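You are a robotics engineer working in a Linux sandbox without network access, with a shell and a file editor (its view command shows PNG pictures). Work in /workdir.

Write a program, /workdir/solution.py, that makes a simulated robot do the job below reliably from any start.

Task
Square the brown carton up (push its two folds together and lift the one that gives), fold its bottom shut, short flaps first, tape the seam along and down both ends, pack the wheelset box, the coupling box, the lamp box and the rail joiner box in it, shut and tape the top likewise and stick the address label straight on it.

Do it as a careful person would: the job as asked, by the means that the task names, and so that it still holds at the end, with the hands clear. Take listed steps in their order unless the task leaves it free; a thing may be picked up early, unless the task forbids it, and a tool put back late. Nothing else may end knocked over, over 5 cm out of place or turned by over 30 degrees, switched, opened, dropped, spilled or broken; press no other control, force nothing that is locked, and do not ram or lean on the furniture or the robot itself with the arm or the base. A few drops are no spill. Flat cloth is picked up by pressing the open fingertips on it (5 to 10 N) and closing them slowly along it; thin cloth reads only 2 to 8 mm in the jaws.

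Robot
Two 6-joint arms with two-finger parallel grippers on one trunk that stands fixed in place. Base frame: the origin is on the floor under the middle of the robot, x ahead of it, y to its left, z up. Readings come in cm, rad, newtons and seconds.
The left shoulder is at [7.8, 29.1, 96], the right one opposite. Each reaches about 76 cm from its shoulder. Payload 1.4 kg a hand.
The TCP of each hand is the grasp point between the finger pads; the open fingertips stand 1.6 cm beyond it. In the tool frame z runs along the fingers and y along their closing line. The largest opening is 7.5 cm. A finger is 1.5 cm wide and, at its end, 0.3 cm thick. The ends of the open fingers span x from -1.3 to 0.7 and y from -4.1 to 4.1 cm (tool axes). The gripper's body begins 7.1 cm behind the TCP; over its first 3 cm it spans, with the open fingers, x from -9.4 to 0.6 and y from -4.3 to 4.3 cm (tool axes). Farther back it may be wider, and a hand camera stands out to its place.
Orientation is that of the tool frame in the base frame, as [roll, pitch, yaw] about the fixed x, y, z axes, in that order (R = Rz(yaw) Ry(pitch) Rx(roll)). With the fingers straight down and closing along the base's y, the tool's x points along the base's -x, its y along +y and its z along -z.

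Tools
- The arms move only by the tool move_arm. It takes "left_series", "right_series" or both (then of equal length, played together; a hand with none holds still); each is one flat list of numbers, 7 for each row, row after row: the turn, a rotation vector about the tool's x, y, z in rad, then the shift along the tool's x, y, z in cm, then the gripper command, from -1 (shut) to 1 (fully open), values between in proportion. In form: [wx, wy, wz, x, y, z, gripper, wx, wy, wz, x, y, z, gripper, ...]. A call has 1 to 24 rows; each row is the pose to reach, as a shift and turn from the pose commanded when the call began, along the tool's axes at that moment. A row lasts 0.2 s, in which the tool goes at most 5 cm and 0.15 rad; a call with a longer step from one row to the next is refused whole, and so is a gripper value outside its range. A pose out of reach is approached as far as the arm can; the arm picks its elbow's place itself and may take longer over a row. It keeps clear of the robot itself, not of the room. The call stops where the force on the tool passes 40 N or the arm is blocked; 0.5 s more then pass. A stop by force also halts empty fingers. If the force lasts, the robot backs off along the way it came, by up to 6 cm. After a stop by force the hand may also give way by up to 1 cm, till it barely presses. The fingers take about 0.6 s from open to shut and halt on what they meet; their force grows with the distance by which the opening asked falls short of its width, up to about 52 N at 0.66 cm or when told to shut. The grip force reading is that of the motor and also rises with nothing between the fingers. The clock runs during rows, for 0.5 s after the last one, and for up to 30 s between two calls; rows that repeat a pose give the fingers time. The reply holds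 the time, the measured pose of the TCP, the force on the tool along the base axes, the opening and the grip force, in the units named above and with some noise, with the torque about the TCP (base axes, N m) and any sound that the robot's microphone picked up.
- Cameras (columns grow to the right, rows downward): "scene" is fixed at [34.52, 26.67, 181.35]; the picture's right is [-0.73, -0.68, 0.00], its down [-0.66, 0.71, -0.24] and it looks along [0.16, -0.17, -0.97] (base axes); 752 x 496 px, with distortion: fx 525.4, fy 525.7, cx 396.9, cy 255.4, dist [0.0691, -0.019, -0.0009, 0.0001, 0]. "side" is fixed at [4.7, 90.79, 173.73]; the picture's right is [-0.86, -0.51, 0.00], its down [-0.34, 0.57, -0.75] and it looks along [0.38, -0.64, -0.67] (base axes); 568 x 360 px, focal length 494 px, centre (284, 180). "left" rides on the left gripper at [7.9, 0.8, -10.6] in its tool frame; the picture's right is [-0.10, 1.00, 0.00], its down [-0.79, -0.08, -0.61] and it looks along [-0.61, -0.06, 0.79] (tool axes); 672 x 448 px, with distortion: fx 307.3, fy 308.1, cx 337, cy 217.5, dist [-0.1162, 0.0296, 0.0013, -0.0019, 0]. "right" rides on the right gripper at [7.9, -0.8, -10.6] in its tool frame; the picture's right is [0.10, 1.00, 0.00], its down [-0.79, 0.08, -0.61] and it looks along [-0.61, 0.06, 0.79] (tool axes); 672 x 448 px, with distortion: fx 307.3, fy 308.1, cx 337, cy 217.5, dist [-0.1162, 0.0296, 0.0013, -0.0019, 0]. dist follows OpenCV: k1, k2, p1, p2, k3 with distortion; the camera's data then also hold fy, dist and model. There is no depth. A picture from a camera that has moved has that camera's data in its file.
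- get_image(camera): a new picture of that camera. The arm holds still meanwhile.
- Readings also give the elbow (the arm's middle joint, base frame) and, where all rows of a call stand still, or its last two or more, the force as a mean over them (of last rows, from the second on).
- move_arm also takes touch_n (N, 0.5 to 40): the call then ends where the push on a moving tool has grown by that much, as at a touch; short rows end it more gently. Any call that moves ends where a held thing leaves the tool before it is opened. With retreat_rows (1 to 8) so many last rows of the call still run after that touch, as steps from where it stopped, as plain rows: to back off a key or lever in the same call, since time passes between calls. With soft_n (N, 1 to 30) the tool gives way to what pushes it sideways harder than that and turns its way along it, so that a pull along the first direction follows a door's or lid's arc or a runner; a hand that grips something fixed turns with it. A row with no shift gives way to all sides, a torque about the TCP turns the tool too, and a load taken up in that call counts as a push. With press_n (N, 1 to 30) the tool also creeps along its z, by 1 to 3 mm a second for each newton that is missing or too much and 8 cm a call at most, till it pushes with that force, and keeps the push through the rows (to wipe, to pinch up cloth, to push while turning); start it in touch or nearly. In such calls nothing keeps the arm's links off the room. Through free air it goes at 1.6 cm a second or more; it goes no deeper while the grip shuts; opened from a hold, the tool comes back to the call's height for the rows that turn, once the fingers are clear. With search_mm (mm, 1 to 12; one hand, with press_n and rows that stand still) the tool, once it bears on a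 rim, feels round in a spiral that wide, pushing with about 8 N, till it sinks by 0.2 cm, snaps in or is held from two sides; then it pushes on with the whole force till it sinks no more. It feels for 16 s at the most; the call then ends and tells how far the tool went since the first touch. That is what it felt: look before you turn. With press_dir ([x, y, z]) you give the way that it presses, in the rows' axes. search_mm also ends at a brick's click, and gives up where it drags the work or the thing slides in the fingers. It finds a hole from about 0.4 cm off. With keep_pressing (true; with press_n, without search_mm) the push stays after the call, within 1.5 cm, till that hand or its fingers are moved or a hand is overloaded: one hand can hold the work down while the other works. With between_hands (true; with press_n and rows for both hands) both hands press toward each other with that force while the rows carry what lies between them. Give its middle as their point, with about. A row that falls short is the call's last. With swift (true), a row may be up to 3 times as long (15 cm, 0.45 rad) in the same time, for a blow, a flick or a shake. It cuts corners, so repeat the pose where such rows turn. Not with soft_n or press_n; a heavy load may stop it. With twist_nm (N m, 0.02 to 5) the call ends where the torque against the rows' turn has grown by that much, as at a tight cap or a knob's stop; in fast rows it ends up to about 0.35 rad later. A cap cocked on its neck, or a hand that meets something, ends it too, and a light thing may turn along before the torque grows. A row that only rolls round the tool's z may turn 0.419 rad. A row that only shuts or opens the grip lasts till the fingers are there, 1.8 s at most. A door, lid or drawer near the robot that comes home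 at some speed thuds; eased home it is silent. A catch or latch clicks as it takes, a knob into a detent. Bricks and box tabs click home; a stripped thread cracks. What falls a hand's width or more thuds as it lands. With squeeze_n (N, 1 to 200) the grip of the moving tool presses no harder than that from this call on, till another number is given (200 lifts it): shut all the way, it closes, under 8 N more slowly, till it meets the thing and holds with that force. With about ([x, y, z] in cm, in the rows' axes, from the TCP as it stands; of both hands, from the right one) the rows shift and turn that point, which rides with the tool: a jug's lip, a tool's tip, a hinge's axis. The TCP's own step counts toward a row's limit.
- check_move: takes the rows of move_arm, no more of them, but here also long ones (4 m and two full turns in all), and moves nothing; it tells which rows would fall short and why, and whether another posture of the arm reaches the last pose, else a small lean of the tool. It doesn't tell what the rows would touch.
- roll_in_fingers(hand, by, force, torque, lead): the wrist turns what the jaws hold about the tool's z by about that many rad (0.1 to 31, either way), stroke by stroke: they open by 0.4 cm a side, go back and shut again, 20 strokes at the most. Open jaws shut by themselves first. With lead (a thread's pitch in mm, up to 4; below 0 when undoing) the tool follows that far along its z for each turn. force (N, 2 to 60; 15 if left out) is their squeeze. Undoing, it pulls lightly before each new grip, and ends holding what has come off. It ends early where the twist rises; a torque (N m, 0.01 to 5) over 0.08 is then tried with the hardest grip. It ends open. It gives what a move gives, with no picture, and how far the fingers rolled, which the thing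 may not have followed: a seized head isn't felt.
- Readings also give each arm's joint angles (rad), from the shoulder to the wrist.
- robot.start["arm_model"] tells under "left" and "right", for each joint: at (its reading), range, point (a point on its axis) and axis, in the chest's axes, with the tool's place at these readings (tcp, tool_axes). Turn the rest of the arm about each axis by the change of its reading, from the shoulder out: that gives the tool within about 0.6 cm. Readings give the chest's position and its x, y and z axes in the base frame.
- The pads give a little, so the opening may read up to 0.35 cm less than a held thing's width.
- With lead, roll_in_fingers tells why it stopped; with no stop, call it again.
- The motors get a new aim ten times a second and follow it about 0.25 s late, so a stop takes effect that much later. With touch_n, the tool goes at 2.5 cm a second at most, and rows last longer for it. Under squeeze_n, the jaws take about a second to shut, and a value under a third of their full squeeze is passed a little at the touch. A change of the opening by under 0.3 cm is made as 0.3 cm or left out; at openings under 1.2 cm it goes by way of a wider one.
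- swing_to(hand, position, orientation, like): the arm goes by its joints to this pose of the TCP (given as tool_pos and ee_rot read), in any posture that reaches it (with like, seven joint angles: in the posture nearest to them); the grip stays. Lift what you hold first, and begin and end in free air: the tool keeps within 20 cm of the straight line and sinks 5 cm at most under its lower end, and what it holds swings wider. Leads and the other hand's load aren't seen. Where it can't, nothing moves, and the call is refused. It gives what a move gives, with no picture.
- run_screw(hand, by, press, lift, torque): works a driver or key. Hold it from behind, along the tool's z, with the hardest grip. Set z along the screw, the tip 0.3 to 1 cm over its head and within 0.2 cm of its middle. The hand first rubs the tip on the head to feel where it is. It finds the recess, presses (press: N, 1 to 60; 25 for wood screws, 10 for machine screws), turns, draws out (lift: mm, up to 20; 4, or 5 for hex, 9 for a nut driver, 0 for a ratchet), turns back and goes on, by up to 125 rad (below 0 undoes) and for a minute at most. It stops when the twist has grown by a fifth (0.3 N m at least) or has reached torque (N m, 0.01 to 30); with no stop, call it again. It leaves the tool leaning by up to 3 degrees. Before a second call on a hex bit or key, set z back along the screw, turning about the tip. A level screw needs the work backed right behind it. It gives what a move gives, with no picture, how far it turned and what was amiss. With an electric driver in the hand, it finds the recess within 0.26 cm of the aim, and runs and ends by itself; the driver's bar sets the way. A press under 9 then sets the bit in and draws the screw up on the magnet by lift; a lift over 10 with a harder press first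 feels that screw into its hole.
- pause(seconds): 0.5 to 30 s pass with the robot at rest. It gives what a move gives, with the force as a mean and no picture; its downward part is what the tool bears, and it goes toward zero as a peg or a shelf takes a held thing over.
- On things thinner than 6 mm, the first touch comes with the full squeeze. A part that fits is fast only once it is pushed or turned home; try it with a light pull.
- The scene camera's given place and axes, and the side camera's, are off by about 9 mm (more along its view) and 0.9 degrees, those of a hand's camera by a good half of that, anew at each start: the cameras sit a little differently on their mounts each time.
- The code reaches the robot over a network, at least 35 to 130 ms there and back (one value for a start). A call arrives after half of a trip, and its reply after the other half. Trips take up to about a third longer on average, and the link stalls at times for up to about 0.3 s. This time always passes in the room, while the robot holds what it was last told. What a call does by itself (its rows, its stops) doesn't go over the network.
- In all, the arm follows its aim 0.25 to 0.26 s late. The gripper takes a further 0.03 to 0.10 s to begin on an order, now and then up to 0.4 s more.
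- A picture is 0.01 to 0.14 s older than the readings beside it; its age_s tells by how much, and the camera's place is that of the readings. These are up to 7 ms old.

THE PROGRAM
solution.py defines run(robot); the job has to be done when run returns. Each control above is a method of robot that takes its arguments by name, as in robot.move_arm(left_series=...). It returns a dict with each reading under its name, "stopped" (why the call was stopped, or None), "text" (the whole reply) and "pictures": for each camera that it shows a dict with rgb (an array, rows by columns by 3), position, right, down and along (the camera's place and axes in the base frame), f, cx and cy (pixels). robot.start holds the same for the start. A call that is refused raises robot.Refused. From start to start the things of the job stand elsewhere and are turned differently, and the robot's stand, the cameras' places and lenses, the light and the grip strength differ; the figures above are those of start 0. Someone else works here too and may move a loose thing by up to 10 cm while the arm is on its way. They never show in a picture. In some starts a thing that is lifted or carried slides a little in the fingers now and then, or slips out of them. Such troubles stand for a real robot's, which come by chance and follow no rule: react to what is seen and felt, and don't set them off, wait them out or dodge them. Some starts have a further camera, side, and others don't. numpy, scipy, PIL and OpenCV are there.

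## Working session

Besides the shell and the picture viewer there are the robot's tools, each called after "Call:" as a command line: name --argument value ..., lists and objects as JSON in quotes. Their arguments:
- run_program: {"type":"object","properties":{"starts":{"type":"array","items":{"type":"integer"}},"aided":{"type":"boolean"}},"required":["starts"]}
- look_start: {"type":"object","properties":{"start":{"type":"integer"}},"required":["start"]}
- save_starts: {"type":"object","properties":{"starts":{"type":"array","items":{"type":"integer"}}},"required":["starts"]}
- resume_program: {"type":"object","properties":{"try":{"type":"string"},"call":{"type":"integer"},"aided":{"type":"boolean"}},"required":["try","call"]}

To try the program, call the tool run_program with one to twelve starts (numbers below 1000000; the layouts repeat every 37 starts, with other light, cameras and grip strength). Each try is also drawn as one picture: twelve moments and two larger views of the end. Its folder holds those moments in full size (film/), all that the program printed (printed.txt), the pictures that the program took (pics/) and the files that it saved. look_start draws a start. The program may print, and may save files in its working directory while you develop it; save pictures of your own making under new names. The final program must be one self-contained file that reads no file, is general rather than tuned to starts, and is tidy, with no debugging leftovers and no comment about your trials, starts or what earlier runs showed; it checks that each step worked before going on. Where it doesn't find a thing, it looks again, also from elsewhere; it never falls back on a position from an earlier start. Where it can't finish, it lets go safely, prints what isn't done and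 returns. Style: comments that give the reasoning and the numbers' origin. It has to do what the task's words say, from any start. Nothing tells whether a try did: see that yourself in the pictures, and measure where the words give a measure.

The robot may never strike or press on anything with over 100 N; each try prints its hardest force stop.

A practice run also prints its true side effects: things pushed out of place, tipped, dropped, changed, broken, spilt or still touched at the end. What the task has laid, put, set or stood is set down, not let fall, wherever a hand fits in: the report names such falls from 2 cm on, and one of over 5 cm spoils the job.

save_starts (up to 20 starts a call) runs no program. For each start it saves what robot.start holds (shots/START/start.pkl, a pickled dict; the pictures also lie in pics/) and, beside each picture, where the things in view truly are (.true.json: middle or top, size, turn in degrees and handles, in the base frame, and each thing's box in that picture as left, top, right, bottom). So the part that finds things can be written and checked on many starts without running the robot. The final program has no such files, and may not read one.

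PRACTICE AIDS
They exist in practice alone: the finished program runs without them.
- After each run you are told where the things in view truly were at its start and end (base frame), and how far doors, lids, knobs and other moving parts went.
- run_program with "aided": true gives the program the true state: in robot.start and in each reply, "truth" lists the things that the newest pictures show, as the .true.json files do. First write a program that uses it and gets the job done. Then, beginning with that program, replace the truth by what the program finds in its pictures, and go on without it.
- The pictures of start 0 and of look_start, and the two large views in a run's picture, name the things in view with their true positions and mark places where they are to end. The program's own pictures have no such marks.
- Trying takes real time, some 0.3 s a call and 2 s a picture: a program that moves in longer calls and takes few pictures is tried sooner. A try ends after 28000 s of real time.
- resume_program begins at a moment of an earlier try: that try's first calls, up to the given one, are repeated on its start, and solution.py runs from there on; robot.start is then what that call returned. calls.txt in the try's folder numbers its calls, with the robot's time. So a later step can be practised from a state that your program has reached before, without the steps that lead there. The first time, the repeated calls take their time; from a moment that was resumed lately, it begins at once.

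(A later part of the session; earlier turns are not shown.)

```bash
cd /workdir && cat src/d_vision.py
```

```text
# ---------------------------------------------------------------------------------------
# Seeing: a thing is found by laying its outline and colours over the picture
# ---------------------------------------------------------------------------------------

# Hue (degrees) of each colour, and how far it may stray under a colour cast.
HUES = {"red": (0, 16), "orange": (31, 12), "yellow": (50, 14), "green": (140, 45),
        "blue": (218, 22)}
DIRECTIONS = 12   # edges are sorted into so many directions


class Shape:
    """What a thing looks like in its own axes: solid blocks, edges and coloured spots."""

    def __init__(self):
        self.blocks, self.points, self.tangents, self.spots = [], [], [], {}

    def edge(self, start, end, spacing=0.7):
        count = int(length(end - start) / spacing) + 1
        shares = (np.arange(count)[:, None] + 0.5) / count
        self.points.append(start + (end - start) * shares)
        self.tangents.append(np.tile((end - start) / length(end - start), (count, 1)))

    def outline(self, corners, spacing=0.7):
        for start, end in zip(corners, np.roll(corners, 1, axis=0)):
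            self.edge(start, end, spacing)

    def ring(self, middle, radius):
        self.outline([middle + radius * vec(cos(a), sin(a), 0) for a in range(0, 360, 12)])

    def sheet(self, corner, a, b, open_start=False, open_end=False):
        """A rectangle of card that spans a and b from its corner. An end that runs on into
        the next sheet is open: it shows no edge."""
        self.edge(corner, corner + b)
        self.edge(corner + a, corner + a + b)
        for start, is_open in ((corner, open_start), (corner + b, open_end)):
            if not is_open:
                self.edge(start, start + a)
        u, v = a / length(a), b / length(b)
        self.blocks.append(Block(corner + (a + b) / 2, np.column_stack([u, v, np.cross(u, v)]),
                                 vec(length(a), length(b), 0.03) / 2))

    def cuboid(self, middle, size, spacing=0.7):
        half = vec(*size) / 2
        top = middle + half * np.array([(1, 1, 1), (1, -1, 1), (-1, -1, 1), (-1, 1, 1)])
        self.outline(top, spacing)
        self.outline(top - Z * size[2], spacing)
        for corner in top:
            self.edge(corner, corner - Z * size[2], spacing)
        self.blocks.append(Block(vec(*middle), LEVEL, half))

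    def paint(self, colour, xs, ys, zs):
        grid = np.stack(np.meshgrid(xs, ys, zs), -1).reshape(-1, 3)
        self.spots[colour] = np.vstack([self.spots.get(colour, grid[:0]), grid])


def hidden(points, eye, blocks, slack=0.25):
    """Which points have a block between them and the eye, not counting one they lie on."""
    if not blocks:
        return np.zeros(len(points), bool)
    start, halves = in_blocks(points, blocks)
    ray = in_blocks(eye, blocks)[0] - start
    distance = length(ray)
    ray /= distance[..., None]
    ray[np.abs(ray) < 1e-6] = 1e-6
    a, b = (-halves - start) / ray, (halves - start) / ray
    enters, leaves = np.minimum(a, b).max(-1), np.maximum(a, b).min(-1)
    return ((leaves > np.maximum(enters, slack)) & (leaves < distance)).any(-1)


class View:
    """One picture, freed of distortion, with maps of its edges and colours."""

    def __init__(self, picture, covers=(), shrink=1):
        self.eye = vec(*picture["position"])
        self.axes = np.array([picture[name] for name in ("right", "down", "along")], float)
        self.focal = vec(picture["f"], picture.get("fy", picture["f"])) / shrink
        self.centre = (vec(picture["cx"], picture["cy"]) + 0.5) / shrink - 0.5
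        self.covers = list(covers)
        lens = np.vstack([np.column_stack([np.diag(self.focal), self.centre]), Z])
        distortion = vec(*picture.get("dist", [0] * 5))
        rgb = cv2.resize(picture["rgb"], None, fx=1 / shrink, fy=1 / shrink, interpolation=cv2.INTER_AREA)
        filled = cv2.undistort(np.ones(rgb.shape[:2], np.float32), lens, distortion)
        self.filled = cv2.erode(filled, np.ones((7, 7)), borderValue=0)
        self.rgb = rgb = cv2.undistort(rgb, lens, distortion)
        self.hue, self.saturation, self.value = cv2.split(
            cv2.cvtColor(cv2.GaussianBlur(rgb, (0, 0), 0.8).astype(np.float32) / 255,
                         cv2.COLOR_RGB2HSV))

        # Logarithms make an edge as strong in shadow as in light. Card on wood differs
        # more in tint than in brightness, so the two tints count double.
        red, green, blue = cv2.split(np.log(rgb.astype(np.float32) + 15))
        layers = [cv2.GaussianBlur(layer, (0, 0), blur) for layer, blur in (
            ((red + green + blue) / 3, 0.7), (2 * (red - green), 1.2), (2 * (green - blue), 1.2))]
        slopes = np.array([np.gradient(layer) for layer in layers])
        across = [np.sqrt(((slopes[:, 0] * float(cos(a)) - slopes[:, 1] * float(sin(a))) ** 2).sum(0))
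                  for a in np.arange(DIRECTIONS) * 180 / DIRECTIONS]
        # An edge changes the picture across itself but not along itself. A step of 2 % a
        # pixel counts half, so that faint card edges weigh nearly as much as black on white.
        excess = [np.maximum(across[k] - across[k - DIRECTIONS // 2], 0) for k in range(DIRECTIONS)]
        self.edges = np.array([cv2.GaussianBlur(e / (e + 0.02), (0, 0), 0.7) for e in excess])
        # Where the edges lie amid others, as in print, a match says little.
        self.edges -= np.array([cv2.blur(e, (11, 11)) for e in self.edges]) * 0.5
        # A cut edge shows its flutes, a pattern that changes the picture in every direction.
        busy = np.min([cv2.GaussianBlur(slope, (0, 0), 1.3) for slope in across], 0)
        busy = np.maximum(busy - 1.2 * np.median(busy), 0)
        self.colours = {"flutes": busy / (busy + 0.015)}

    def moved(self, error):
        """The same picture from a camera that is shifted and turned by these six numbers."""
        view = copy.copy(self)
        view.eye, view.axes = self.eye + error[:3], self.axes @ turn(error[3:]).T
        return view

    def colour(self, name):
        """From 0 to 1: how well each pixel has this colour."""
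        if name not in self.colours:
            saturation, value = self.saturation, self.value
            if name == "white":
                match = np.clip((0.35 - saturation) * 6, 0, 1) * np.clip((value - 0.4) * 5, 0, 1)
            elif name == "dark":
                match = np.clip((0.45 - value) * 5, 0, 1) * np.clip((0.6 - saturation) * 5, 0, 1)
            elif name == "card":
                match = (np.abs(self.hue - 31) < 16) * np.clip(saturation * 8 - 1.6, 0, 1)
            elif name == "slot":   # a thin line that is darker than both its sides
                depth = cv2.morphologyEx(np.log(value + 0.05), cv2.MORPH_BLACKHAT, np.ones((7, 7)))
                match = np.clip(cv2.dilate(depth, np.ones((3, 3))) * 6 - 0.3, 0, 1)
            elif name == "slate":
                match = (np.abs(self.hue - 205) < 45) * np.clip(saturation * 8, 0, 1)
            else:
                hue, stray = HUES[name]
                match = (np.exp(-(fold_angle(self.hue - hue) / stray) ** 2)
                         * np.clip(saturation / 0.7, 0, 1))
            self.colours[name] = match.astype(np.float32)
        return self.colours[name]

    def pixels(self, points):
        local = (points - self.eye) @ self.axes.T
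        return local[..., :2] / np.maximum(local[..., 2:], 1) * self.focal + self.centre

    def traces(self, points, ahead):
        """For bits of edge from points to ahead: their pixels, normals and directions."""
        uv = self.pixels(points)
        run = self.pixels(ahead) - uv
        angle = np.arctan2(run[..., 1], run[..., 0])
        return (uv, np.stack([-np.sin(angle), np.cos(angle)], -1),
                np.round(angle / np.pi * DIRECTIONS).astype(int) % DIRECTIONS)

    def shows(self, points):
        inside = sample(self.filled[None], self.pixels(points), 0) > 0.9
        return inside & ~hidden(points, self.eye, self.covers)

    def readings(self, shape, places, spread=0):
        """What the maps show on the shape's edges, and then on its spots of each colour, at
        each of the places (rows of x, y, z, yaw); with each, which points are in view.

        What is hidden is worked out at the first place, so the others must lie near it.
        With a spread, an edge may be that many pixels off.
        """
        c, s = cos(places[:, 3:]), sin(places[:, 3:])
        eye = Place(places[0, :3], places[0, 3]).local(self.eye)

        def placed(points):
            x, y, z = points.T
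            return np.stack([c * x - s * y, s * x + c * y, z + 0 * c], -1) + places[:, None, :3]

        points, tangents = np.vstack(shape.points), np.vstack(shape.tangents)
        keep = ~hidden(points, eye, shape.blocks)
        points, ahead = placed(points[keep]), placed(points[keep] + tangents[keep] * 0.3)
        uv, _, direction = self.traces(points, ahead)
        yield sample(self.spread(spread), uv, direction), self.shows(points[0])
        for name, spots in shape.spots.items():
            spots = placed(spots[~hidden(spots, eye, shape.blocks)])
            yield sample(self.colour(name)[None], self.pixels(spots), 0), self.shows(spots[0])

    def match(self, shape, places, spread=0):
        """How well the shape fits at each of the places. What is covered counts a little
        against a place, or a sliver would fit best."""
        edges, *tints = [(values * clear).sum(-1) / (clear.sum() + 0.15 * (~clear).sum() + 1e-6)
                         for values, clear in self.readings(shape, places, spread)]
        return edges + 0.5 * sum(tints) / max(len(tints), 1)

    def evidence(self, shape, place):
        """For choosing between shapes. It is summed, not averaged: each edge or spot that
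        is there counts for a shape, and each that is missing counts against it."""
        edges, *tints = self.readings(shape, np.array([[*place.p, place.yaw]]))
        return (edges[0][0] - 0.15) @ edges[1] + sum(2 * (values[0] - 0.4) @ clear for values, clear in tints)

    def spread(self, reach):
        if reach not in self.colours:
            patch = np.ones((2 * reach + 1,) * 2, np.uint8)
            self.colours[reach] = np.array([cv2.dilate(e, patch) for e in self.edges])
        return self.colours[reach]

    def polish(self, shape, place, step=0.5):
        """Climbs from a place to the best fit nearby; gives that place and its score."""
        radius = length(np.vstack(shape.points)[:, :2]).mean()
        moves = np.array([(x, y, 0, np.degrees(a / radius))
                          for x in (0, -1, 1) for y in (0, -1, 1) for a in (0, -1, 1)])
        best = np.append(place.p, place.yaw)
        while step > 0.04:
            scores = self.match(shape, best + moves * step)
            best = best + moves[scores.argmax()] * step
            step *= 0.5 if scores.argmax() == 0 else 0.9
        return Place(best[:3], best[3]), scores.max()

    def find(self, shape, guess, reach, swing):
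        """The best fit within reach (cm in x and y) and swing (degrees) of a guess."""
        radius = length(np.vstack(shape.points)[:, :2]).mean()
        # A grid whose nearest node is at most three pixels off, tile by tile.
        step = 5 * length(guess.p - self.eye) / self.focal[0]
        yaws = guess.yaw + both_ways(swing, np.degrees(step / radius))
        tile = np.stack(np.meshgrid(*[both_ways(3 * step, step)] * 2, [0]), -1).reshape(-1, 3)
        leads, reach = [], np.broadcast_to(reach, 2) + step / 2
        for x in both_ways(reach[0] + 3 * step, 7 * step):
            for y in both_ways(reach[1] + 3 * step, 7 * step):
                nodes = [node for node in tile + (x, y, 0) if (np.abs(node[:2]) < reach + 1e-3).all()]
                for sector in np.array_split(np.sort(yaws), int(swing / 20) + 1):
                    sector = sector[np.argsort(np.abs(sector - sector.mean()))]
                    places = np.array([(*guess.p + node, yaw) for yaw in sector for node in nodes])
                    scores = self.match(shape, places, spread=2)
                    leads.append((scores.max(), places[scores.argmax()]))
        leads.sort(key=lambda lead: -lead[0])
        fits = [self.polish(shape, Place(row[:3], row[3]), step / 2) for _, row in leads[:5]]
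        return max(fits, key=lambda fit: fit[1])

    def confirms(self, shape, place, enough, within):
        """Whether the thing is still at its place, and fits nowhere near much better."""
        near, score = self.polish(shape, place)
        best, best_score = self.find(shape, place, 12, 5)
        return (score > enough and length(near.p - place.p) < within
                and (length(best.p - place.p) < within or best_score < 1.15 * score))


def both_ways(reach, step):
    """0, then steps to either side as far as reach."""
    count = int(reach / step + 1e-6)
    return np.array(sorted(range(-count, count + 1), key=abs)) * step


def sample(maps, uv, layer):
    """Values of the maps between their pixels."""
    uv = np.clip(uv, 0, vec(*maps.shape[:0:-1]) - 1.001)
    (u, v), (s, t) = np.moveaxis(uv.astype(int), -1, 0), np.moveaxis(uv % 1, -1, 0)
    return ((maps[layer, v, u] * (1 - s) + maps[layer, v, u + 1] * s) * (1 - t)
            + (maps[layer, v + 1, u] * (1 - s) + maps[layer, v + 1, u + 1] * s) * t)


def box_shape(name, size):
    """A small box about the middle of its foot. White print covers the middle of its top."""
    colour, (long, wide, high) = BOXES[name][0], size
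    shape = Shape()
    shape.cuboid(Z * high / 2, (long, wide, high), spacing=0.4)
    along, across = np.linspace(-0.43, 0.43, 7) * long, np.linspace(-0.4, 0.4, 5) * wide
    shape.paint(colour, along, across[[0, -1]], high)
    shape.paint(colour, along[[0, -1]], across, high)
    return shape


def board_shape():
    shape = Shape()
    x, y = BOARD[0] / 2, BOARD[1] / 2
    shape.outline([vec(x, y, 0), vec(x, -y, 0), vec(-x, -y, 0), vec(-x, y, 0)], spacing=1.5)
    shape.paint("slate", np.linspace(1 - x, x - 1, 15), (1 - y, y - 1), 0)
    shape.paint("slate", (1 - x, x - 1), np.linspace(1 - y, y - 1, 7), 0)
    return shape


def label_shape(on_feeder):
    """The label about its middle, the overhanging end toward -x."""
    shape = Shape()
    x, y = LABEL[0] / 2, LABEL[1] / 2
    shape.outline([vec(x, y, 0), vec(x, -y, 0), vec(-x, -y, 0), vec(-x, y, 0)], spacing=0.4)
    shape.paint("white", np.linspace(0.4 - x, x - 0.4, 9), (0.4 - y, y - 0.4), 0)
    if on_feeder:
        shape.paint("dark", np.linspace(-2, 7.5, 6), (-5, 5), 0)
        shape.paint("dark", (6.6, 7.7), np.linspace(-4, 4, 5), 0)
    return shape


def gun_shape():
    """The tape gun on its side, about the point of the bench under its handle's middle."""
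    shape = Shape()
    shape.cuboid(Z * 2.9, (13, 2.2, 3.4))
    shape.paint("red", np.linspace(-6, 6, 12), (-0.4, 0.4), 4.6)
    hub = vec(13, 2.45, 5.5)
    shape.ring(hub, 5.5)
    shape.ring(hub, 3.8)
    shape.paint("red", hub[0] + vec(-2, 0, 2), hub[1] + vec(-2, 0, 2), hub[2])
    shape.ring(vec(23.5, -3.3, 5.5), 1.25)
    return shape


def flat_shape():
    """The flat carton about the middle of its lower long wall; from above only the left
    and the back wall show, with their flaps and the slots between them."""
    shape = Shape()
    left, crease, right = HALF_Y, HALF_Y - 2 * HALF_X, -HALF_Y - 2 * HALF_X
    shape.outline([vec(OPEN, left, 0.9), vec(OPEN, right, 0.9),
                   vec(-OPEN, right, 0.9), vec(-OPEN, left, 0.9)])
    shape.edge(vec(-OPEN, crease, 1.2), vec(OPEN, crease, 1.2))
    for x in (-LONG_HINGE, LONG_HINGE):
        shape.edge(vec(x, left, 1.2), vec(x, right, 1.2), spacing=2)
    shape.paint("slot", np.outer((-1, 1), np.linspace(5.2, 11.2, 8)).ravel(), crease, 1.0)
    shape.paint("card", np.linspace(1 - OPEN, OPEN - 1, 8), np.linspace(right + 1, left - 1, 10), 1.0)
    return shape


def fingertip_shape(hand, view):
    """The outline of the last 3 cm of the shut fingers, drawn at the height of their tips."""
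    points = np.array([(x, y * thick, -back) for y in (-1, 1) for x, thick, back in (
        (0.4, 0.3, 0.3), (-1.1, 0.2, 0.3), (0.4, 0.7, 3.3), (-4.1, 0.3, 3.3))])
    rays = hand.tip + points @ hand.R.T - view.eye
    level = view.eye - hand.tip + rays * (hand.tip - view.eye)[2] / rays[:, 2:]
    hull = cv2.convexHull(level[:, :2].astype(np.float32), returnPoints=False)[:, 0]
    shape = Shape()
    for a, b in zip(hull, np.roll(hull, 1)):
        if max(points[a, 2], points[b, 2]) > -3:
            shape.edge(level[a], level[b], spacing=0.2)
    # The finger has a recess of the same shape; only its outline has no finger beside it.
    rim = np.vstack(shape.points)
    outward = np.cross(np.vstack(shape.tangents), Z)
    outward *= np.sign((outward * (rim - level.mean(0))).sum(1))[:, None]
    shape.spots = {"finger": rim - 0.4 * outward, "beside": rim + 0.5 * outward}
    return shape


class Carton(namedtuple("Carton", "place lying foot_shut shear near far left right taped",
                        defaults=(0, 0, 0, 0, 0, False))):
    """The opened carton. Its place is the middle of its walls. The end that is worked on
    next is up, or faces the robot while it lies; the other end is its foot. Shear is how
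    many degrees its corners are out of square, the far (or upper) wall to the left.
    The next four are how far the flaps of the working end are folded."""

    def grounded(self):
        """The same, with its middle at the height that the bench gives it."""
        height = MID_X * cos(self.shear) + CARD / 2 if self.lying else SHUT if self.foot_shut else OPEN
        return self._replace(place=self.place._replace(p=vec(*self.place.p[:2], BENCH + height)))

    def shape(self):
        shape = Shape()
        across, along, up = (ry(-90) if self.lying else LEVEL).T
        slant = across * cos(self.shear) + along * sin(self.shear)
        walls = ((-slant * MID_X, along * MID_Y, LONG_HINGE, self.near),
                 (slant * MID_X, along * MID_Y, LONG_HINGE, self.far),
                 (along * MID_Y, slant * MID_X, SHORT_HINGE, self.left),
                 (-along * MID_Y, slant * MID_X, SHORT_HINGE, self.right))
        rims = []
        for middle, half, hinge, fold in walls:
            inward = np.cross(up, half) / length(half)
            inward *= -np.sign(inward @ middle)
            foot = hinge if self.foot_shut else hinge + FLAP
            shape.sheet(middle - half - up * foot, 2 * half, up * (foot + hinge), open_end=abs(fold) < 25)
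            flap = FLAP * (up * cos(fold) + inward * sin(fold))
            shape.sheet(middle - half * 0.97 + up * hinge, 1.94 * half, flap, open_start=True, open_end=self.taped)
            if flap[2] > 2:
                rims.append(middle + up * hinge + flap + half * np.linspace(-0.9, 0.9, 15)[:, None])
        if rims:
            shape.spots["flutes"] = np.vstack(rims)
        for x in (-TAPE / 2, TAPE / 2) if self.taped else ():
            shape.edge(vec(x, -END, SHUT), vec(x, END, SHUT))
        return shape

    def block(self):
        flaps = min(self.near, self.far, self.left, self.right)
        top, foot = SHUT + FLAP * max(cos(flaps), 0), SHUT if self.foot_shut else OPEN
        long = 2 * (END + MID_X * abs(sin(self.shear)))
        if self.lying:
            return block(self.place, ((foot - top) / 2, 0, 0), (top + foot, long, 2 * MID_X + CARD))
        return block(self.place, (0, 0, (top - foot) / 2), (2 * MID_X + CARD, long, top + foot))

    def mended(self, view):
        """The same, moved by the little that makes it fit the view."""
        place = view.polish(self.shape(), self.place)[0]
        return self if place.differs(self.place, 2.5, 5) else self._replace(place=place)

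    def limits(self, name):
        """Left alone, a flap springs back but doesn't fold any further. A short flap stays
        down under a long one."""
        if name == "shear":
            return -75, 45
        if self.lying:
            return 0, 0
        held = name in ("left", "right") and max(self.near, self.far) > 25
        return 70 if held else -15, min(getattr(self, name) + 20, 93)

    def bent(self, name, angle):
        """The same with one angle changed. The upper wall, which shows best, stays put."""
        shift = MID_X * (sin(self.shear) - sin(angle)) if self.lying and name == "shear" else 0
        return self._replace(place=Place(self.place.at(0, shift, 0), self.place.yaw), **{name: angle}).grounded()

    def with_angles(self, view, unknown):
        """Tries the unknown angles in turn, and mends the place after each round."""
        carton = self
        for steps in both_ways(100, 5), both_ways(6, 2):
            for name in unknown:
                low, high = self.limits(name)
                angles = [a for a in getattr(carton, name) + steps if low <= a <= high]
                carton = max([carton] + [carton.bent(name, a) for a in angles],
                             key=lambda c: view.evidence(c.shape(), c.place))
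            carton = carton._replace(place=view.polish(carton.shape(), carton.place)[0])
        return carton

    def fit(self, view, unknown):
        """The carton as the view shows it, and the score."""
        fits = [view.polish(self.shape(), self.place), view.find(self.shape(), self.place, 12, 35)]
        place = fits[int(fits[1][1] > 1.05 * fits[0][1])][0]
        carton = self._replace(place=place)
        if unknown and not self.taped:
            # From above, a flap's lean can pass for a shift of the whole, so both are tried.
            shifts = ([(0, 0)] + [(1.2, 0), (-1.2, 0)] * ("far" in unknown)
                      + [(0, 1.2), (0, -1.2)] * ("left" in unknown))
            carton = max((self._replace(place=Place(place.at(x, y, 0), place.yaw)).with_angles(view, unknown)
                          for x, y in shifts), key=lambda c: view.evidence(c.shape(), c.place))
        return carton, view.polish(carton.shape(), carton.place)[1]
```

```bash
cd /workdir && cat src/b_arm.py && cat src/e_calib.py && cat dev.py && cat x6.py
```

```text
# ---------------------------------------------------------------------------------------
# The arm: joints, give, bulk and routes. A hand's pose is that of its fingertips.
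# ---------------------------------------------------------------------------------------

TIP = 1.6   # from the TCP to the fingertips

# From robot.start["arm_model"]: a turret, three joints in its plane, a sideways joint, a roll.
TURRET = vec(6, 30, 96)
SHOULDER_OFFSET, UPPER_ARM, ELBOW_OFFSET, FOREARM, WRIST_LINK = 2.0, 26.4, 6.0, 24.5, 7.4
WRIST_TO_TIP = vec(4.4, 0, 16.63 + TIP)
LOWEST = vec(-2.583, -1.536, 0.035, -1.536, 0.035, -2.059)
HIGHEST = vec(3.019, 2.059, 3.054, 1.536, 3.107, 2.059)
HOME = vec(0, 0.473, 1.62, 1.052, 1.571, 0)
# N cm per rad, from how far each joint reads off its command under a known push.
STIFFNESS = vec(25000, 25000, 25000, 1150, 1150, 1100)
# About how many cm the hand moves for a rad of each joint.
LEVERS = vec(45, 45, 35, 24, 18, 10)
LINK_RADIUS = 4.2


class Arm:
    """Side is +1 for left. The errors are each joint's true angle when it reads nought, and
    then how far the TCP is from its reading at the home posture, which is next to nothing."""

    def __init__(self, side, errors=np.zeros(9)):
        self.side, self.zero, self.turret = side, errors[:6], TURRET * (1, side, 1)
        tips, axes, _ = self.forward(np.array([HOME - self.zero, HOME]))
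        read, true = tips - TIP * axes[..., 2]
        self.turret = self.turret + read - true + errors[6:]

    def forward(self, joints):
        """Fingertips, tool axes and points along the forearm and wrist."""
        q = np.moveaxis(joints + self.zero, -1, 0)[..., None]
        out = X * np.cos(q[0]) - Y * np.sin(q[0])
        sideways = X * np.sin(q[0]) + Y * np.cos(q[0])

        def link(from_upright):
            return out * np.sin(from_upright) + Z * np.cos(from_upright)

        forearm, last = q[1] + q[2], q[1] + q[2] + q[3]
        elbow = (self.turret + SHOULDER_OFFSET * out + UPPER_ARM * link(q[1])
                 + ELBOW_OFFSET * link(forearm - np.pi / 2))
        bend = elbow + FOREARM * link(forearm)
        wrist = bend + WRIST_LINK * link(last)
        z = link(last) * np.sin(q[4]) - sideways * np.cos(q[4])
        unrolled = link(last + np.pi / 2)
        x = unrolled * np.cos(q[5]) - np.cross(z, unrolled) * np.sin(q[5])
        R = np.stack([x, np.cross(z, x), z], -1)
        # The last two points stand for the motor that sticks out on the back of the wrist.
        links = [elbow + (bend - elbow) * share for share in (0, 0.25, 0.5, 0.75, 1)]
        links += [wrist, wrist - 5.5 * unrolled, (bend + wrist) / 2 - 5 * unrolled]
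        return wrist + R @ WRIST_TO_TIP, R, np.stack(links, -2)

    def inverse(self, tip, R):
        """Joint angles for a pose, and how many rad of room are left (below zero: out of reach)."""
        x, z = R[..., 0], R[..., 2]
        wrist = tip - R @ WRIST_TO_TIP - self.turret
        azimuth = np.arctan2(wrist[..., 1], wrist[..., 0])
        c, s = np.cos(azimuth), np.sin(azimuth)
        last = np.arctan2(z[..., 0] * c + z[..., 1] * s, z[..., 2])
        sideways = np.arccos(np.clip(z[..., 0] * s - z[..., 1] * c, -1, 1))
        out = np.hypot(wrist[..., 0], wrist[..., 1]) - SHOULDER_OFFSET - WRIST_LINK * np.sin(last)
        up = wrist[..., 2] - WRIST_LINK * np.cos(last)
        span, lower = np.hypot(out, up), np.hypot(ELBOW_OFFSET, FOREARM)
        bend = np.arccos(np.clip((span**2 - UPPER_ARM**2 - lower**2) / (2 * UPPER_ARM * lower), -1, 1))
        shoulder = np.arctan2(out, up) - np.arctan2(lower * np.sin(bend), UPPER_ARM + lower * np.cos(bend))
        elbow = bend + np.arctan2(ELBOW_OFFSET, FOREARM)
        unrolled = np.stack([np.cos(last) * c, np.cos(last) * s, -np.sin(last)], -1)
        roll = np.arctan2((np.cross(x, unrolled) * z).sum(-1), (x * unrolled).sum(-1))
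        pitch = fold_angle(last - shoulder - elbow, 2 * np.pi)
        joints = np.stack([-azimuth, shoulder, elbow, pitch, sideways, roll], -1) - self.zero
        room = np.minimum(joints - LOWEST, HIGHEST - joints).min(-1)
        # The arm is stretched at 51.6 cm; the last centimetre is of no use.
        return joints, np.minimum(room, (50.5 - span) * 0.08)

    def brace(self, joints, loads):
        """The angles to command so that the soft joints, bent by the loads, come to the
        given ones. A load is a point in the tool's axes and the force that acts on it."""
        tips, axes, _ = self.forward(np.vstack([joints, joints + 1e-4 * np.eye(6)]))
        work = sum((tips + axes @ point) @ force for point, force in loads)
        return joints - (work[1:] - work[0]) / 1e-4 / STIFFNESS

    def carry(self, view, joints, mount):
        """A view of the hand's camera, put where this arm and the error of its mount have it."""
        (read_tip, read_R, _), (tip, R, _) = Arm(self.side).forward(joints), self.forward(joints)
        eye = tip + R @ ((view.eye - read_tip) @ read_R + mount[:3])
        return view.moved(np.append(eye - view.eye, rotvec(R @ turn(mount[3:]) @ read_R.T)))

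    def bulk(self, joints, gap, cargo=()):
        """The arm as balls: their middles and radii. Cargo is rows of x, y, z, radius."""
        tip, R, links = self.forward(joints)
        balls = np.vstack([np.pad(hand_points(gap), ((0, 0), (0, 1))), np.reshape(cargo, (-1, 4))])
        middles = tip[..., None, :] + np.einsum("...ij,kj->...ki", R, balls[:, :3])
        return (np.concatenate([middles, links], -2),
                np.append(balls[:, 3], [LINK_RADIUS] * links.shape[-2]))


def hand_points(gap):
    """Points on the outside of a hand that is open by gap, in its axes."""
    points = []
    for back in (0, 1.5, 3, 5, 7, 8.6):
        # A finger is a plate: one edge straight, one slanted, thicker toward its root.
        thick, slanted = 0.3 + 0.22 * back, -1.3 - 0.94 * back
        for x, y in ((0.7, thick), ((0.7 + slanted) / 2, thick), (slanted, 0.3 * thick)):
            points += [(x, gap / 2 + y, -back), (x, -gap / 2 - y, -back)]
    points += [(x, y, z) for x in (0.6, -4.4, -9.4) for y in (-4.3, 0, 4.3) for z in (-8.7, -11.7)]
    points += [(x, y, z) for x in (7, 10.5) for y in (-2.3, 2.3) for z in (-11.3, -15)]   # camera
    points += [(3, 0, -13), (5, 0, -13)]                                                  # its stalk
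    points += [(-4.4 + 3.3 * cos(a), 3.3 * sin(a), z) for a in range(0, 360, 60)          # motor
               for z in (-15, -19, -22)]
    return np.array(points)


def air_between(balls, others):
    """The least gap between two lots of balls; the first may be given for many postures."""
    (middles, radii), (other_middles, other_radii) = balls, others
    return (length(middles[..., None, :] - other_middles) - radii[:, None] - other_radii).min((-2, -1))


def find_route(start, goal, shape, blocks, other, margin):
    """Joint postures from start to goal that keep shape(joints) a margin from the blocks and
    the other arm's balls, or None. Two trees of free moves grow till they meet."""
    def clearances(joints):
        middles, radii = shape(joints)
        to_blocks = (distances(middles, blocks) - radii[:, None]).min(1)
        return np.column_stack([to_blocks, air_between((middles, radii), other) - 1.5]), middles

    end_gaps, end_middles = clearances(np.array([start, goal]))

    def walk(a, b):
        """The free part of the move from a to b, and whether that is all of it."""
        count = int(np.abs((b - a) * LEVERS).sum() / 2) + 1
        joints = a + (b - a) * np.arange(1, count + 1)[:, None] / count
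        gaps, middles = clearances(joints)
        # Near an end that is closer to something than the margin, the need starts from
        # what that end has and grows with the distance from it.
        away = length(middles[:, None] - end_middles).max(-1)
        free = (gaps >= np.minimum(margin, (end_gaps - 0.25 + margin * away[..., None] / 12).min(1))).all(1)
        return joints[:count if free.all() else free.argmin()], free.all()

    def grow(tree, target):
        branch = min(tree, key=lambda b: np.abs((b[-1] - target) * LEVERS).sum())
        joints, arrived = walk(branch[-1], target)
        if len(joints):
            branch = branch + [joints[-1]]
            tree.append(branch)
        return branch, arrived

    if walk(start, goal)[1]:
        return [start, goal]
    chance = np.random.default_rng(0)
    # Stay in front of the trunk, with the elbow up.
    low = np.maximum(LOWEST + 0.06, (-1.3, -0.8, 0, -2, 0, -3))
    high = np.minimum(HIGHEST - 0.06, (1.3, 1.5, 2.6, 2, 4, 3))
    trees = [[start]], [[goal]]
    for attempt in range(400):
        mine, theirs = trees[attempt % 2], trees[1 - attempt % 2]
        stride = chance.normal(size=6) * chance.choice([3, 8]) / LEVERS
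        near, _ = grow(mine, np.clip(mine[chance.integers(len(mine))][-1] + stride, low, high))
        far, met = grow(theirs, near[-1])
        if met:
            break
    else:
        return None
    route = (near + far[-2::-1])[::-1 if attempt % 2 else 1]
    for _ in range(40):   # cut the detours
        i, j = sorted(chance.integers(len(route) - 1, size=2))
        a, b = (route[k] + (route[k + 1] - route[k]) * chance.random() for k in (i, j))
        if i < j and walk(a, b)[1]:
            route = route[:i + 1] + [a, b] + route[j + 1:]
    return route


# ---------------------------------------------------------------------------------------
# Calibrating. The joints' zeros are off by up to 5 degrees, the cameras by up to one.
# The things on the bench have known sizes and heights, and all three cameras see them:
# least squares finds the errors with which all the pictures agree.
# ---------------------------------------------------------------------------------------

def spreads(shift, angle):
    return np.append([shift] * 3, [np.radians(angle)] * 3)


class Calibration:
    """Errors holds what is wrong with each camera, arm, hand picture and thing's place;
    scales holds how much is usual. A sight gives a view as it is under some errors."""

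    def __init__(self, hands, things, scene):
        self.things, self.tips = things, []
        self.scales = {"scene": spreads(0.6, 0.55), **{name: vec(3, 3, 3) for name in things}}
        for hand in hands:
            self.scales[hand.name] = np.append(np.radians((0.6, 0.6, 0.6, 3, 2, 3)), (0.2, 0.1, 0.1))
            self.scales[hand.name, "camera"] = spreads(0.35, 0.35)
        self.errors = {name: 0 * scale for name, scale in self.scales.items()}
        self.sights = [lambda errors: scene.moved(errors["scene"])]

    def place(self, name, errors):
        place, (x, y, yaw) = self.things[name][1], errors[name]
        return Place(place.p + (x, y, 0), place.yaw + yaw)

    def edges(self, view):
        """The bits of edge that a view should show: for each thing, their starts and ends."""
        bits = {}
        for name, (shape, _) in self.things.items():
            place = self.place(name, self.errors)
            points, tangents = np.vstack(shape.points), np.vstack(shape.tangents)
            world = points @ place.R.T + place.p
            keep = (~hidden(points, place.local(view.eye), shape.blocks) & view.shows(world)
                    & ((world - view.eye) @ view.axes[2] > 5))
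            bits[name] = np.array([points, points + 0.3 * tangents])[:, keep]
        return bits

    def placed(self, bits, errors):
        places = {name: self.place(name, errors) for name in bits}
        return np.concatenate([bits[name] @ place.R.T + place.p for name, place in places.items()], 1)

    def add_fingertips(self, view, hand):
        """From a scene picture. The fingers are told by being grey and new since the first
        picture, as their brightness depends on the light."""
        first = self.sights[0](self.errors)
        change = cv2.GaussianBlur(np.log((view.rgb + 15.0) / (first.rgb + 15.0)), (0, 0), 0.8)
        finger = np.clip(np.abs(change).max(-1) * 5 - 0.5, 0, 1) * np.clip((0.4 - view.saturation) * 6, 0, 1)
        view.colours.update(finger=finger, beside=1 - finger)
        place, score = view.find(fingertip_shape(hand, view), Place(hand.tip, 0), 4.5, 0)
        if score > 0.8:
            self.tips.append((hand, hand.joints, view.pixels(place.p)))

    def add_hand_picture(self, view, hand):
        """The joints' play moves each picture a little more. To begin with, it takes up the
        whole turn that brings the things' edges onto those in the picture."""
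        key, joints = len(self.sights), hand.joints
        self.scales[key] = spreads(0.12, 0.3)
        self.errors[key] = np.zeros(6)

        def sight(errors):
            arm = Arm(hand.side, errors[hand.name])
            return arm.carry(view, joints, errors[hand.name, "camera"]).moved(errors[key])

        def score(play):
            uv, _, direction = guess.moved(play).traces(*bits)
            return sample(guess.spread(2), uv, direction).mean()

        guess = sight(self.errors)
        bits = self.placed(self.edges(guess), self.errors)
        if bits.shape[1] > 100:
            turns = np.stack(np.meshgrid(both_ways(8, 1), both_ways(8, 1), both_ways(8, 2)), -1).reshape(-1, 3)
            self.errors[key] = max(np.pad(np.radians(turns) @ guess.axes, ((0, 0), (3, 0))), key=score)
        self.sights.append(sight)

    def edge_misses(self, sight, reach):
        """Looks across each bit of edge for the picture's edge. Gives a function that tells,
        for any errors, by how much the two miss each other."""
        view = sight(self.errors)
        bits = self.edges(view)
        uv, normals, direction = view.traces(*self.placed(bits, self.errors))
        offsets = both_ways(reach, 0.25)[:, None]
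        values = sample(view.edges, uv + offsets[..., None] * normals, direction) - 0.1 * (offsets / reach) ** 2
        offsets = offsets[values.argmax(0)]
        found = uv + offsets * normals
        # Neighbouring bits share their errors, so each counts as if it were 3 pixels off.
        # One that lies far off has likely found another edge.
        weights = np.clip(values.max(0) / 0.4, 0, 1) / 3 / np.hypot(1, 2.5 * offsets[:, 0] / reach)
        return lambda errors: weights * (
            (sight(errors).pixels(self.placed(bits, errors)[0]) - found) * normals).sum(1)

    def tip_misses(self, errors):
        view = self.sights[0](errors)
        return np.ravel([view.pixels(Arm(hand.side, errors[hand.name]).forward(joints)[0]) - pixel
                         for hand, joints, pixel in self.tips])

    def solve(self):
        scales = np.concatenate(list(self.scales.values()))
        cuts = np.cumsum([len(scale) for scale in self.scales.values()])[:-1]
        plays = 6 * (len(self.sights) - 1)

        def unpacked(x):
            return dict(zip(self.scales, np.split(x * scales, cuts)))

        def misses(x):
            errors = unpacked(x)
            return np.concatenate([x] + [term(errors) for term in terms])

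        x = np.concatenate(list(self.errors.values())) / scales
        for reach, patience in zip((4, 4, 3, 3, 3, 2, 2, 2), (30, 10, 5, 3, 2, 2, 2, 2)):
            terms = [self.edge_misses(sight, reach) for sight in self.sights] + [self.tip_misses]
            now = misses(x)
            slopes = np.array([misses(x + 0.01 * step) - now for step in np.eye(len(x))]).T / 0.01
            # A match that stays far off is likely false, and counts less and less.
            weights = 1 / np.hypot(1, now / patience)
            weights[:len(x) - plays] = 1
            x = x - np.linalg.lstsq(slopes * weights[:, None], now * weights, rcond=None)[0]
            self.errors = unpacked(x)
"""Development harness: checkpoints, truth comparison, optional truth override."""
import os, sys, pickle, time, traceback, numpy as np
import core
from core import *
np.set_printoptions(precision=1,suppress=True,linewidth=200)
class Tap:
    "counts calls, keeps the newest truth"
    def __init__(s,robot): s.r=robot; s.start=robot.start; s.n=0; s.T={}; s.fresh={}; s.t=robot.start.get('t',0); s.last=robot.start; s.take(robot.start)
    def take(s,r):
        t=r.get('truth')
        if t is not None:
            things={x['name'].replace('brown carton ',''):x for x in (t.get('things',[]) if isinstance(t,dict) else t)}
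            s.T.update(things); s.fresh=things
        if 'left_tool_pos' in r: s.last=r; s.t=r['t']
    def __getattr__(s,k):
        f=getattr(s.r,k)
        if k=='Refused': return f
        def call(**kw):
            r=f(**kw); s.n+=1; s.take(r)
            if k=='get_image': s.pic=r['pictures'][kw['camera']]
            else:
                odd=[l[:110] for l in r['text'].split('\n') if not l.startswith(('t:','left_','right_','chest','heard: rip','heard: snap','stops so far')) and 'joints allow' not in l and l.strip()]
                if odd: print('   !!',s.n,odd)
            return r
        return call
def true_carton(T,like):
    "Carton from the listed parts, in the attitude of `like`"
    ang=lambda n:T[n]['now'] if n in T else None
    th=next((T[n]['now'] for n in('left wall','right wall') if n in T),None)
    if th is None: th=180-T['back wall']['now'] if 'back wall' in T else 90
    u,v,w=Y,Z,X; d=-u*cos(th)+v*sin(th); P=[];W=[]
    mids={'front':-d*MID_X,'back':d*MID_X,'left':u*MID_Y,'right':-u*MID_Y}
    for k,m in mids.items():
        n='brown carton' if k=='front' else k+' wall'
        if n in T: P.append(m); W.append(T[n]['centre'])
        for e,sg in(('bottom',-1),('top',1)):
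            n=f'{k} {e} flap'
            if n in T: P.append(m+w*sg*(4.6 if k in('front','back') else 4.25)); W.append(T[n]['pivot'])
    if len(P)<3: return None
    P,W=np.array(P),np.array(W,float); R=Rotation.align_vectors(W-W.mean(0),P-P.mean(0))[0].as_matrix(); c=W.mean(0)-R@P.mean(0)
    yaw=bearing(R@u)-90; Q=rz(yaw); own=Q@ry(-90) if like.lying else Q
    e='top' if like.foot_shut else 'bottom'; sg=1 if e=='top' else -1
    tilt=np.degrees(np.arccos(np.clip((R@w*sg)@own[:,2],-1,1))); bk=(R@v)@own[:,0]>0
    f=lambda k,old:T.get(f'{k} {e} flap',{'now':np.nan})['now']
    return Carton(Place(c,yaw),like.lying,like.foot_shut,(th-90)*(1 if bk else -1),f('front' if bk else 'back',like.near),f('back' if bk else 'front',like.far),f('left',like.left),f('right',like.right)),tilt
def brief(c): return '%s %.0f s%.0f n%.0f f%.0f l%.0f r%.0f'%(c.place.p,c.place.yaw,*c[3:8])
TRUE={'board':'spares board','label':'address label','gun':'red tape gun','flat carton':'brown carton'}
class Dev(Job):
    override=False; verbose=True
    def look(s,camera='scene'):
        v=super().look(camera); r=s.robot
        pickle.dump(dict(n=r.n,camera=camera,picture=r.pic,truth=r.fresh,covers=v.covers,eye=v.eye,axes=v.axes,errors=s.errors,joints={h.name:h.joints for h in s.rig.hands},carton=s.carton,places=dict(s.places),stage=getattr(s,'stage',''),by=traceback.extract_stack()[-2].name,
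                         hands={h.name:(h.tip,h.R,h.width) for h in s.rig.hands}),open('look_%03d.pkl'%r.n,'wb'))
        return v
    def calibrate(s,scene):
        super().calibrate(scene); T=s.robot.T; E=[]
        for k,p in s.places.items():
            t=T.get(TRUE.get(k,k))
            if t: E.append((p.p-(t['handles'][0] if k=='gun' else t['centre']))[:2])
        print('## calibrated: things off',np.mean(E,0),'sd',np.std(E,0),'zeros',*[np.degrees(s.errors[h][:6]).round().astype(int) for h in('left','right')])
    def clear_hands(s): print('   snag at call',s.robot.n); super().clear_hands()
    def note(s,name,place):
        super().note(name,place); t=s.robot.fresh.get(TRUE.get(name,name))
        if t and s.verbose and traceback.extract_stack()[-2].name=='spot':
            p=t['handles'][0] if name=='gun' else t['centre']; print('   ',name,place.p[:2],round(place.yaw),'err',(place.p-p)[:2])
    def see_carton(s,*unknown):
        like=s.carton
        try: super().see_carton(*unknown); like=s.carton
        except Snag as e:
            if not s.override: raise
            print('   VISION',e)
        t=true_carton(s.robot.fresh,like)
        if t:
            print('   ',s.robot.n,'true',brief(t[0]),'tilt %.0f'%t[1],'| err',(s.carton.place.p-t[0].place.p)[:2],'%.0f'%(s.carton.place.yaw-t[0].place.yaw),*['%s%+.0f'%(k[0],getattr(s.carton,k)-getattr(t[0],k)) for k in unknown])
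            if s.override:
                if t[1]>12: raise Snag('wrong attitude')
                if s.carton.place.differs(t[0].grounded().place,.8,3): s.note_carton(s.carton._replace(place=t[0].place))
                s.note_carton(s.carton._replace(**{k:getattr(t[0],k) for k in unknown if np.isfinite(getattr(t[0],k))}))
LOG=[]
def _send(rig,goals,_orig=Rig.send,**kw):
    h0=Counter(rig.heard)
    try: return _orig(rig,goals,**kw)
    finally:
        tap=rig.robot
        if isinstance(tap,Tap):
            by=[f for f in traceback.extract_stack()[:-1] if f.name not in('move','go','shift','grip','follow','fold','stroke','squeeze','settle')]
            rec=dict(n=tap.n,by=f'{by[-1].name}:{by[-1].lineno}',heard=dict(rig.heard-h0),T=dict(tap.fresh),t=tap.t,carton=getattr(rig,'job',None) and rig.job.carton,
                hands={h.name[0]:dict(goal=goals[h][-1] if h in goals else None,p=h.p,R=h.R,tip=h.tip,cmd=h.command,w=h.width,F=vec(*tap.last[h.name+'_ft_force'])) for h in rig.hands})
            with open('trace.pkl','ab') as f: pickle.dump(rec,f)
Rig.send=_send
def key(r): return np.r_[r['t']*.2,r['left_tool_pos'],r['right_tool_pos']]
class Log:
    "everything goes to log.txt; only snags reach the tool's reply"
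    def __init__(s): s.f=open('log.txt','w'); s.out=sys.stdout; s.line=''; s.stage=''
    def write(s,t):
        s.f.write(t); s.f.flush(); s.line+=t
        while '\n' in s.line:
            l,s.line=s.line.split('\n',1)
            if l.startswith('['): s.stage=l.split(']')[0]+']'
            if l.startswith(('Once','FAILED','end','While','##')): s.out.write(s.stage+' '+l.replace('Once more, since ','')[:220]+'\n')
    def flush(s): pass
def go(robot,*a,**k):
    sys.stdout=log=Log()
    try: go_(robot,*a,**k)
    finally: sys.stdout=log.out
def go_(robot,cls=Dev,until=None,first=None):
    tap=Tap(robot); job=cls(tap); k0=0; t0=time.time()
    if robot.start['t']>0:
        f=min(os.listdir('/workdir/ck'),key=lambda f:length(vec(*map(float,f[:-4].split('_')))-key(robot.start))-1e-10*(os.path.getmtime('/workdir/ck/'+f)-1.79e9))
        k0,tap.n,d=pickle.load(open('/workdir/ck/'+f,'rb')); d['robot']=d['rig'].robot=tap; job.__dict__.update(d)
    job.rig.job=job
    for h in job.rig.hands:
        if not hasattr(h,'holds'): h.take(None,(),None)
    for k,(name,step) in enumerate(job.steps()):
        if k<k0: continue
        if k==until: break
        if k>k0:
            job.rig.pause(.5); job.rig.robot=job.rig.job=None; d={a:b for a,b in job.__dict__.items() if a!='robot'}
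            pickle.dump((k,tap.n,d),open('/workdir/ck/'+'_'.join('%.2f'%x for x in key(tap.last))+'.pkl','wb')); job.rig.robot=tap; job.rig.job=job
        print(f'[{k}] call {tap.n} t{tap.t:.0f} {name}'); job.stage=name
        try: job.attempt(step) if hasattr(job,'attempt') else step()
        except Exception as e:
            print('FAILED at call',tap.n,repr(e),[f'{f.name}:{f.lineno}' for f in traceback.extract_tb(e.__traceback__)[1:]])
            if hasattr(job,'give_up'): job.give_up()
            traceback.print_exc(file=sys.stdout); job.look(); job.look('left'); job.look('right')
            t=job.carton and true_carton(tap.T,job.carton)
            if t: print('true',brief(t[0]),t[1])
            break
    print('end call',tap.n,'t',tap.t,'real %.0f s'%(time.time()-t0))
"drop experiment: the gun is let go at a chosen point of its way"
from dev import *
import dev, re
PLAN={0:(1,.35),2:(1,.55),4:(1,.75),6:(1,1.),8:(2,.3),11:(2,.6),13:(2,1.),15:(3,.1),17:(3,.3),18:(3,.5),23:(3,.7),26:(1,.9)}
class Dropped(Exception): pass
class Drop(Dev):
    def steps(s): return super().steps()[:6]+[('drop',s.drop),('recover',s.recover)]
    def drop(s):
        n=int(re.search(r'start(\d+)',os.getcwd()+os.path.realpath('log.txt'))[1]) if 'start' in os.getcwd() else None
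        if n is None:
            import util; n=min(PLAN,key=lambda n:length(vec(*util.load(n)['pictures']['scene']['position'])-vec(*s.robot.start['pictures']['scene']['position'])))
        k,f=PLAN[n]; count=[0]; old=Rig.send; print('## drop plan',n,k,f)
        def send(rig,goals,**kw):
            if s.left.holds=='gun' and s.left in goals and traceback.extract_stack()[-2].name=='travel':
                count[0]+=1; s.look('left')
                if count[0]==k:
                    rows=goals[s.left]; i=int(f*(len(rows)-1)); rows=rows+rows[-1:]*3
                    old(rig,{s.left:rows[:i]+[g._replace(gap=WIDE) for g in rows[i:i+3]]}); print('## dropped at roller',rows[i].p,'nose',rows[i].R[:,0]); raise Dropped()
            return old(rig,goals,**kw)
        Rig.send=send
        try: s.tape()
        except Dropped: pass
        finally: Rig.send=old
        s.left.let_go(); s.rig.pause(1); s.note('gun',s.gun_park); s.clear_hands(); s.rest(); s.look(); s.look('left')
        g=s.robot.T.get('red tape gun'); print('## gun',g)
    def recover(s): s.look()
```

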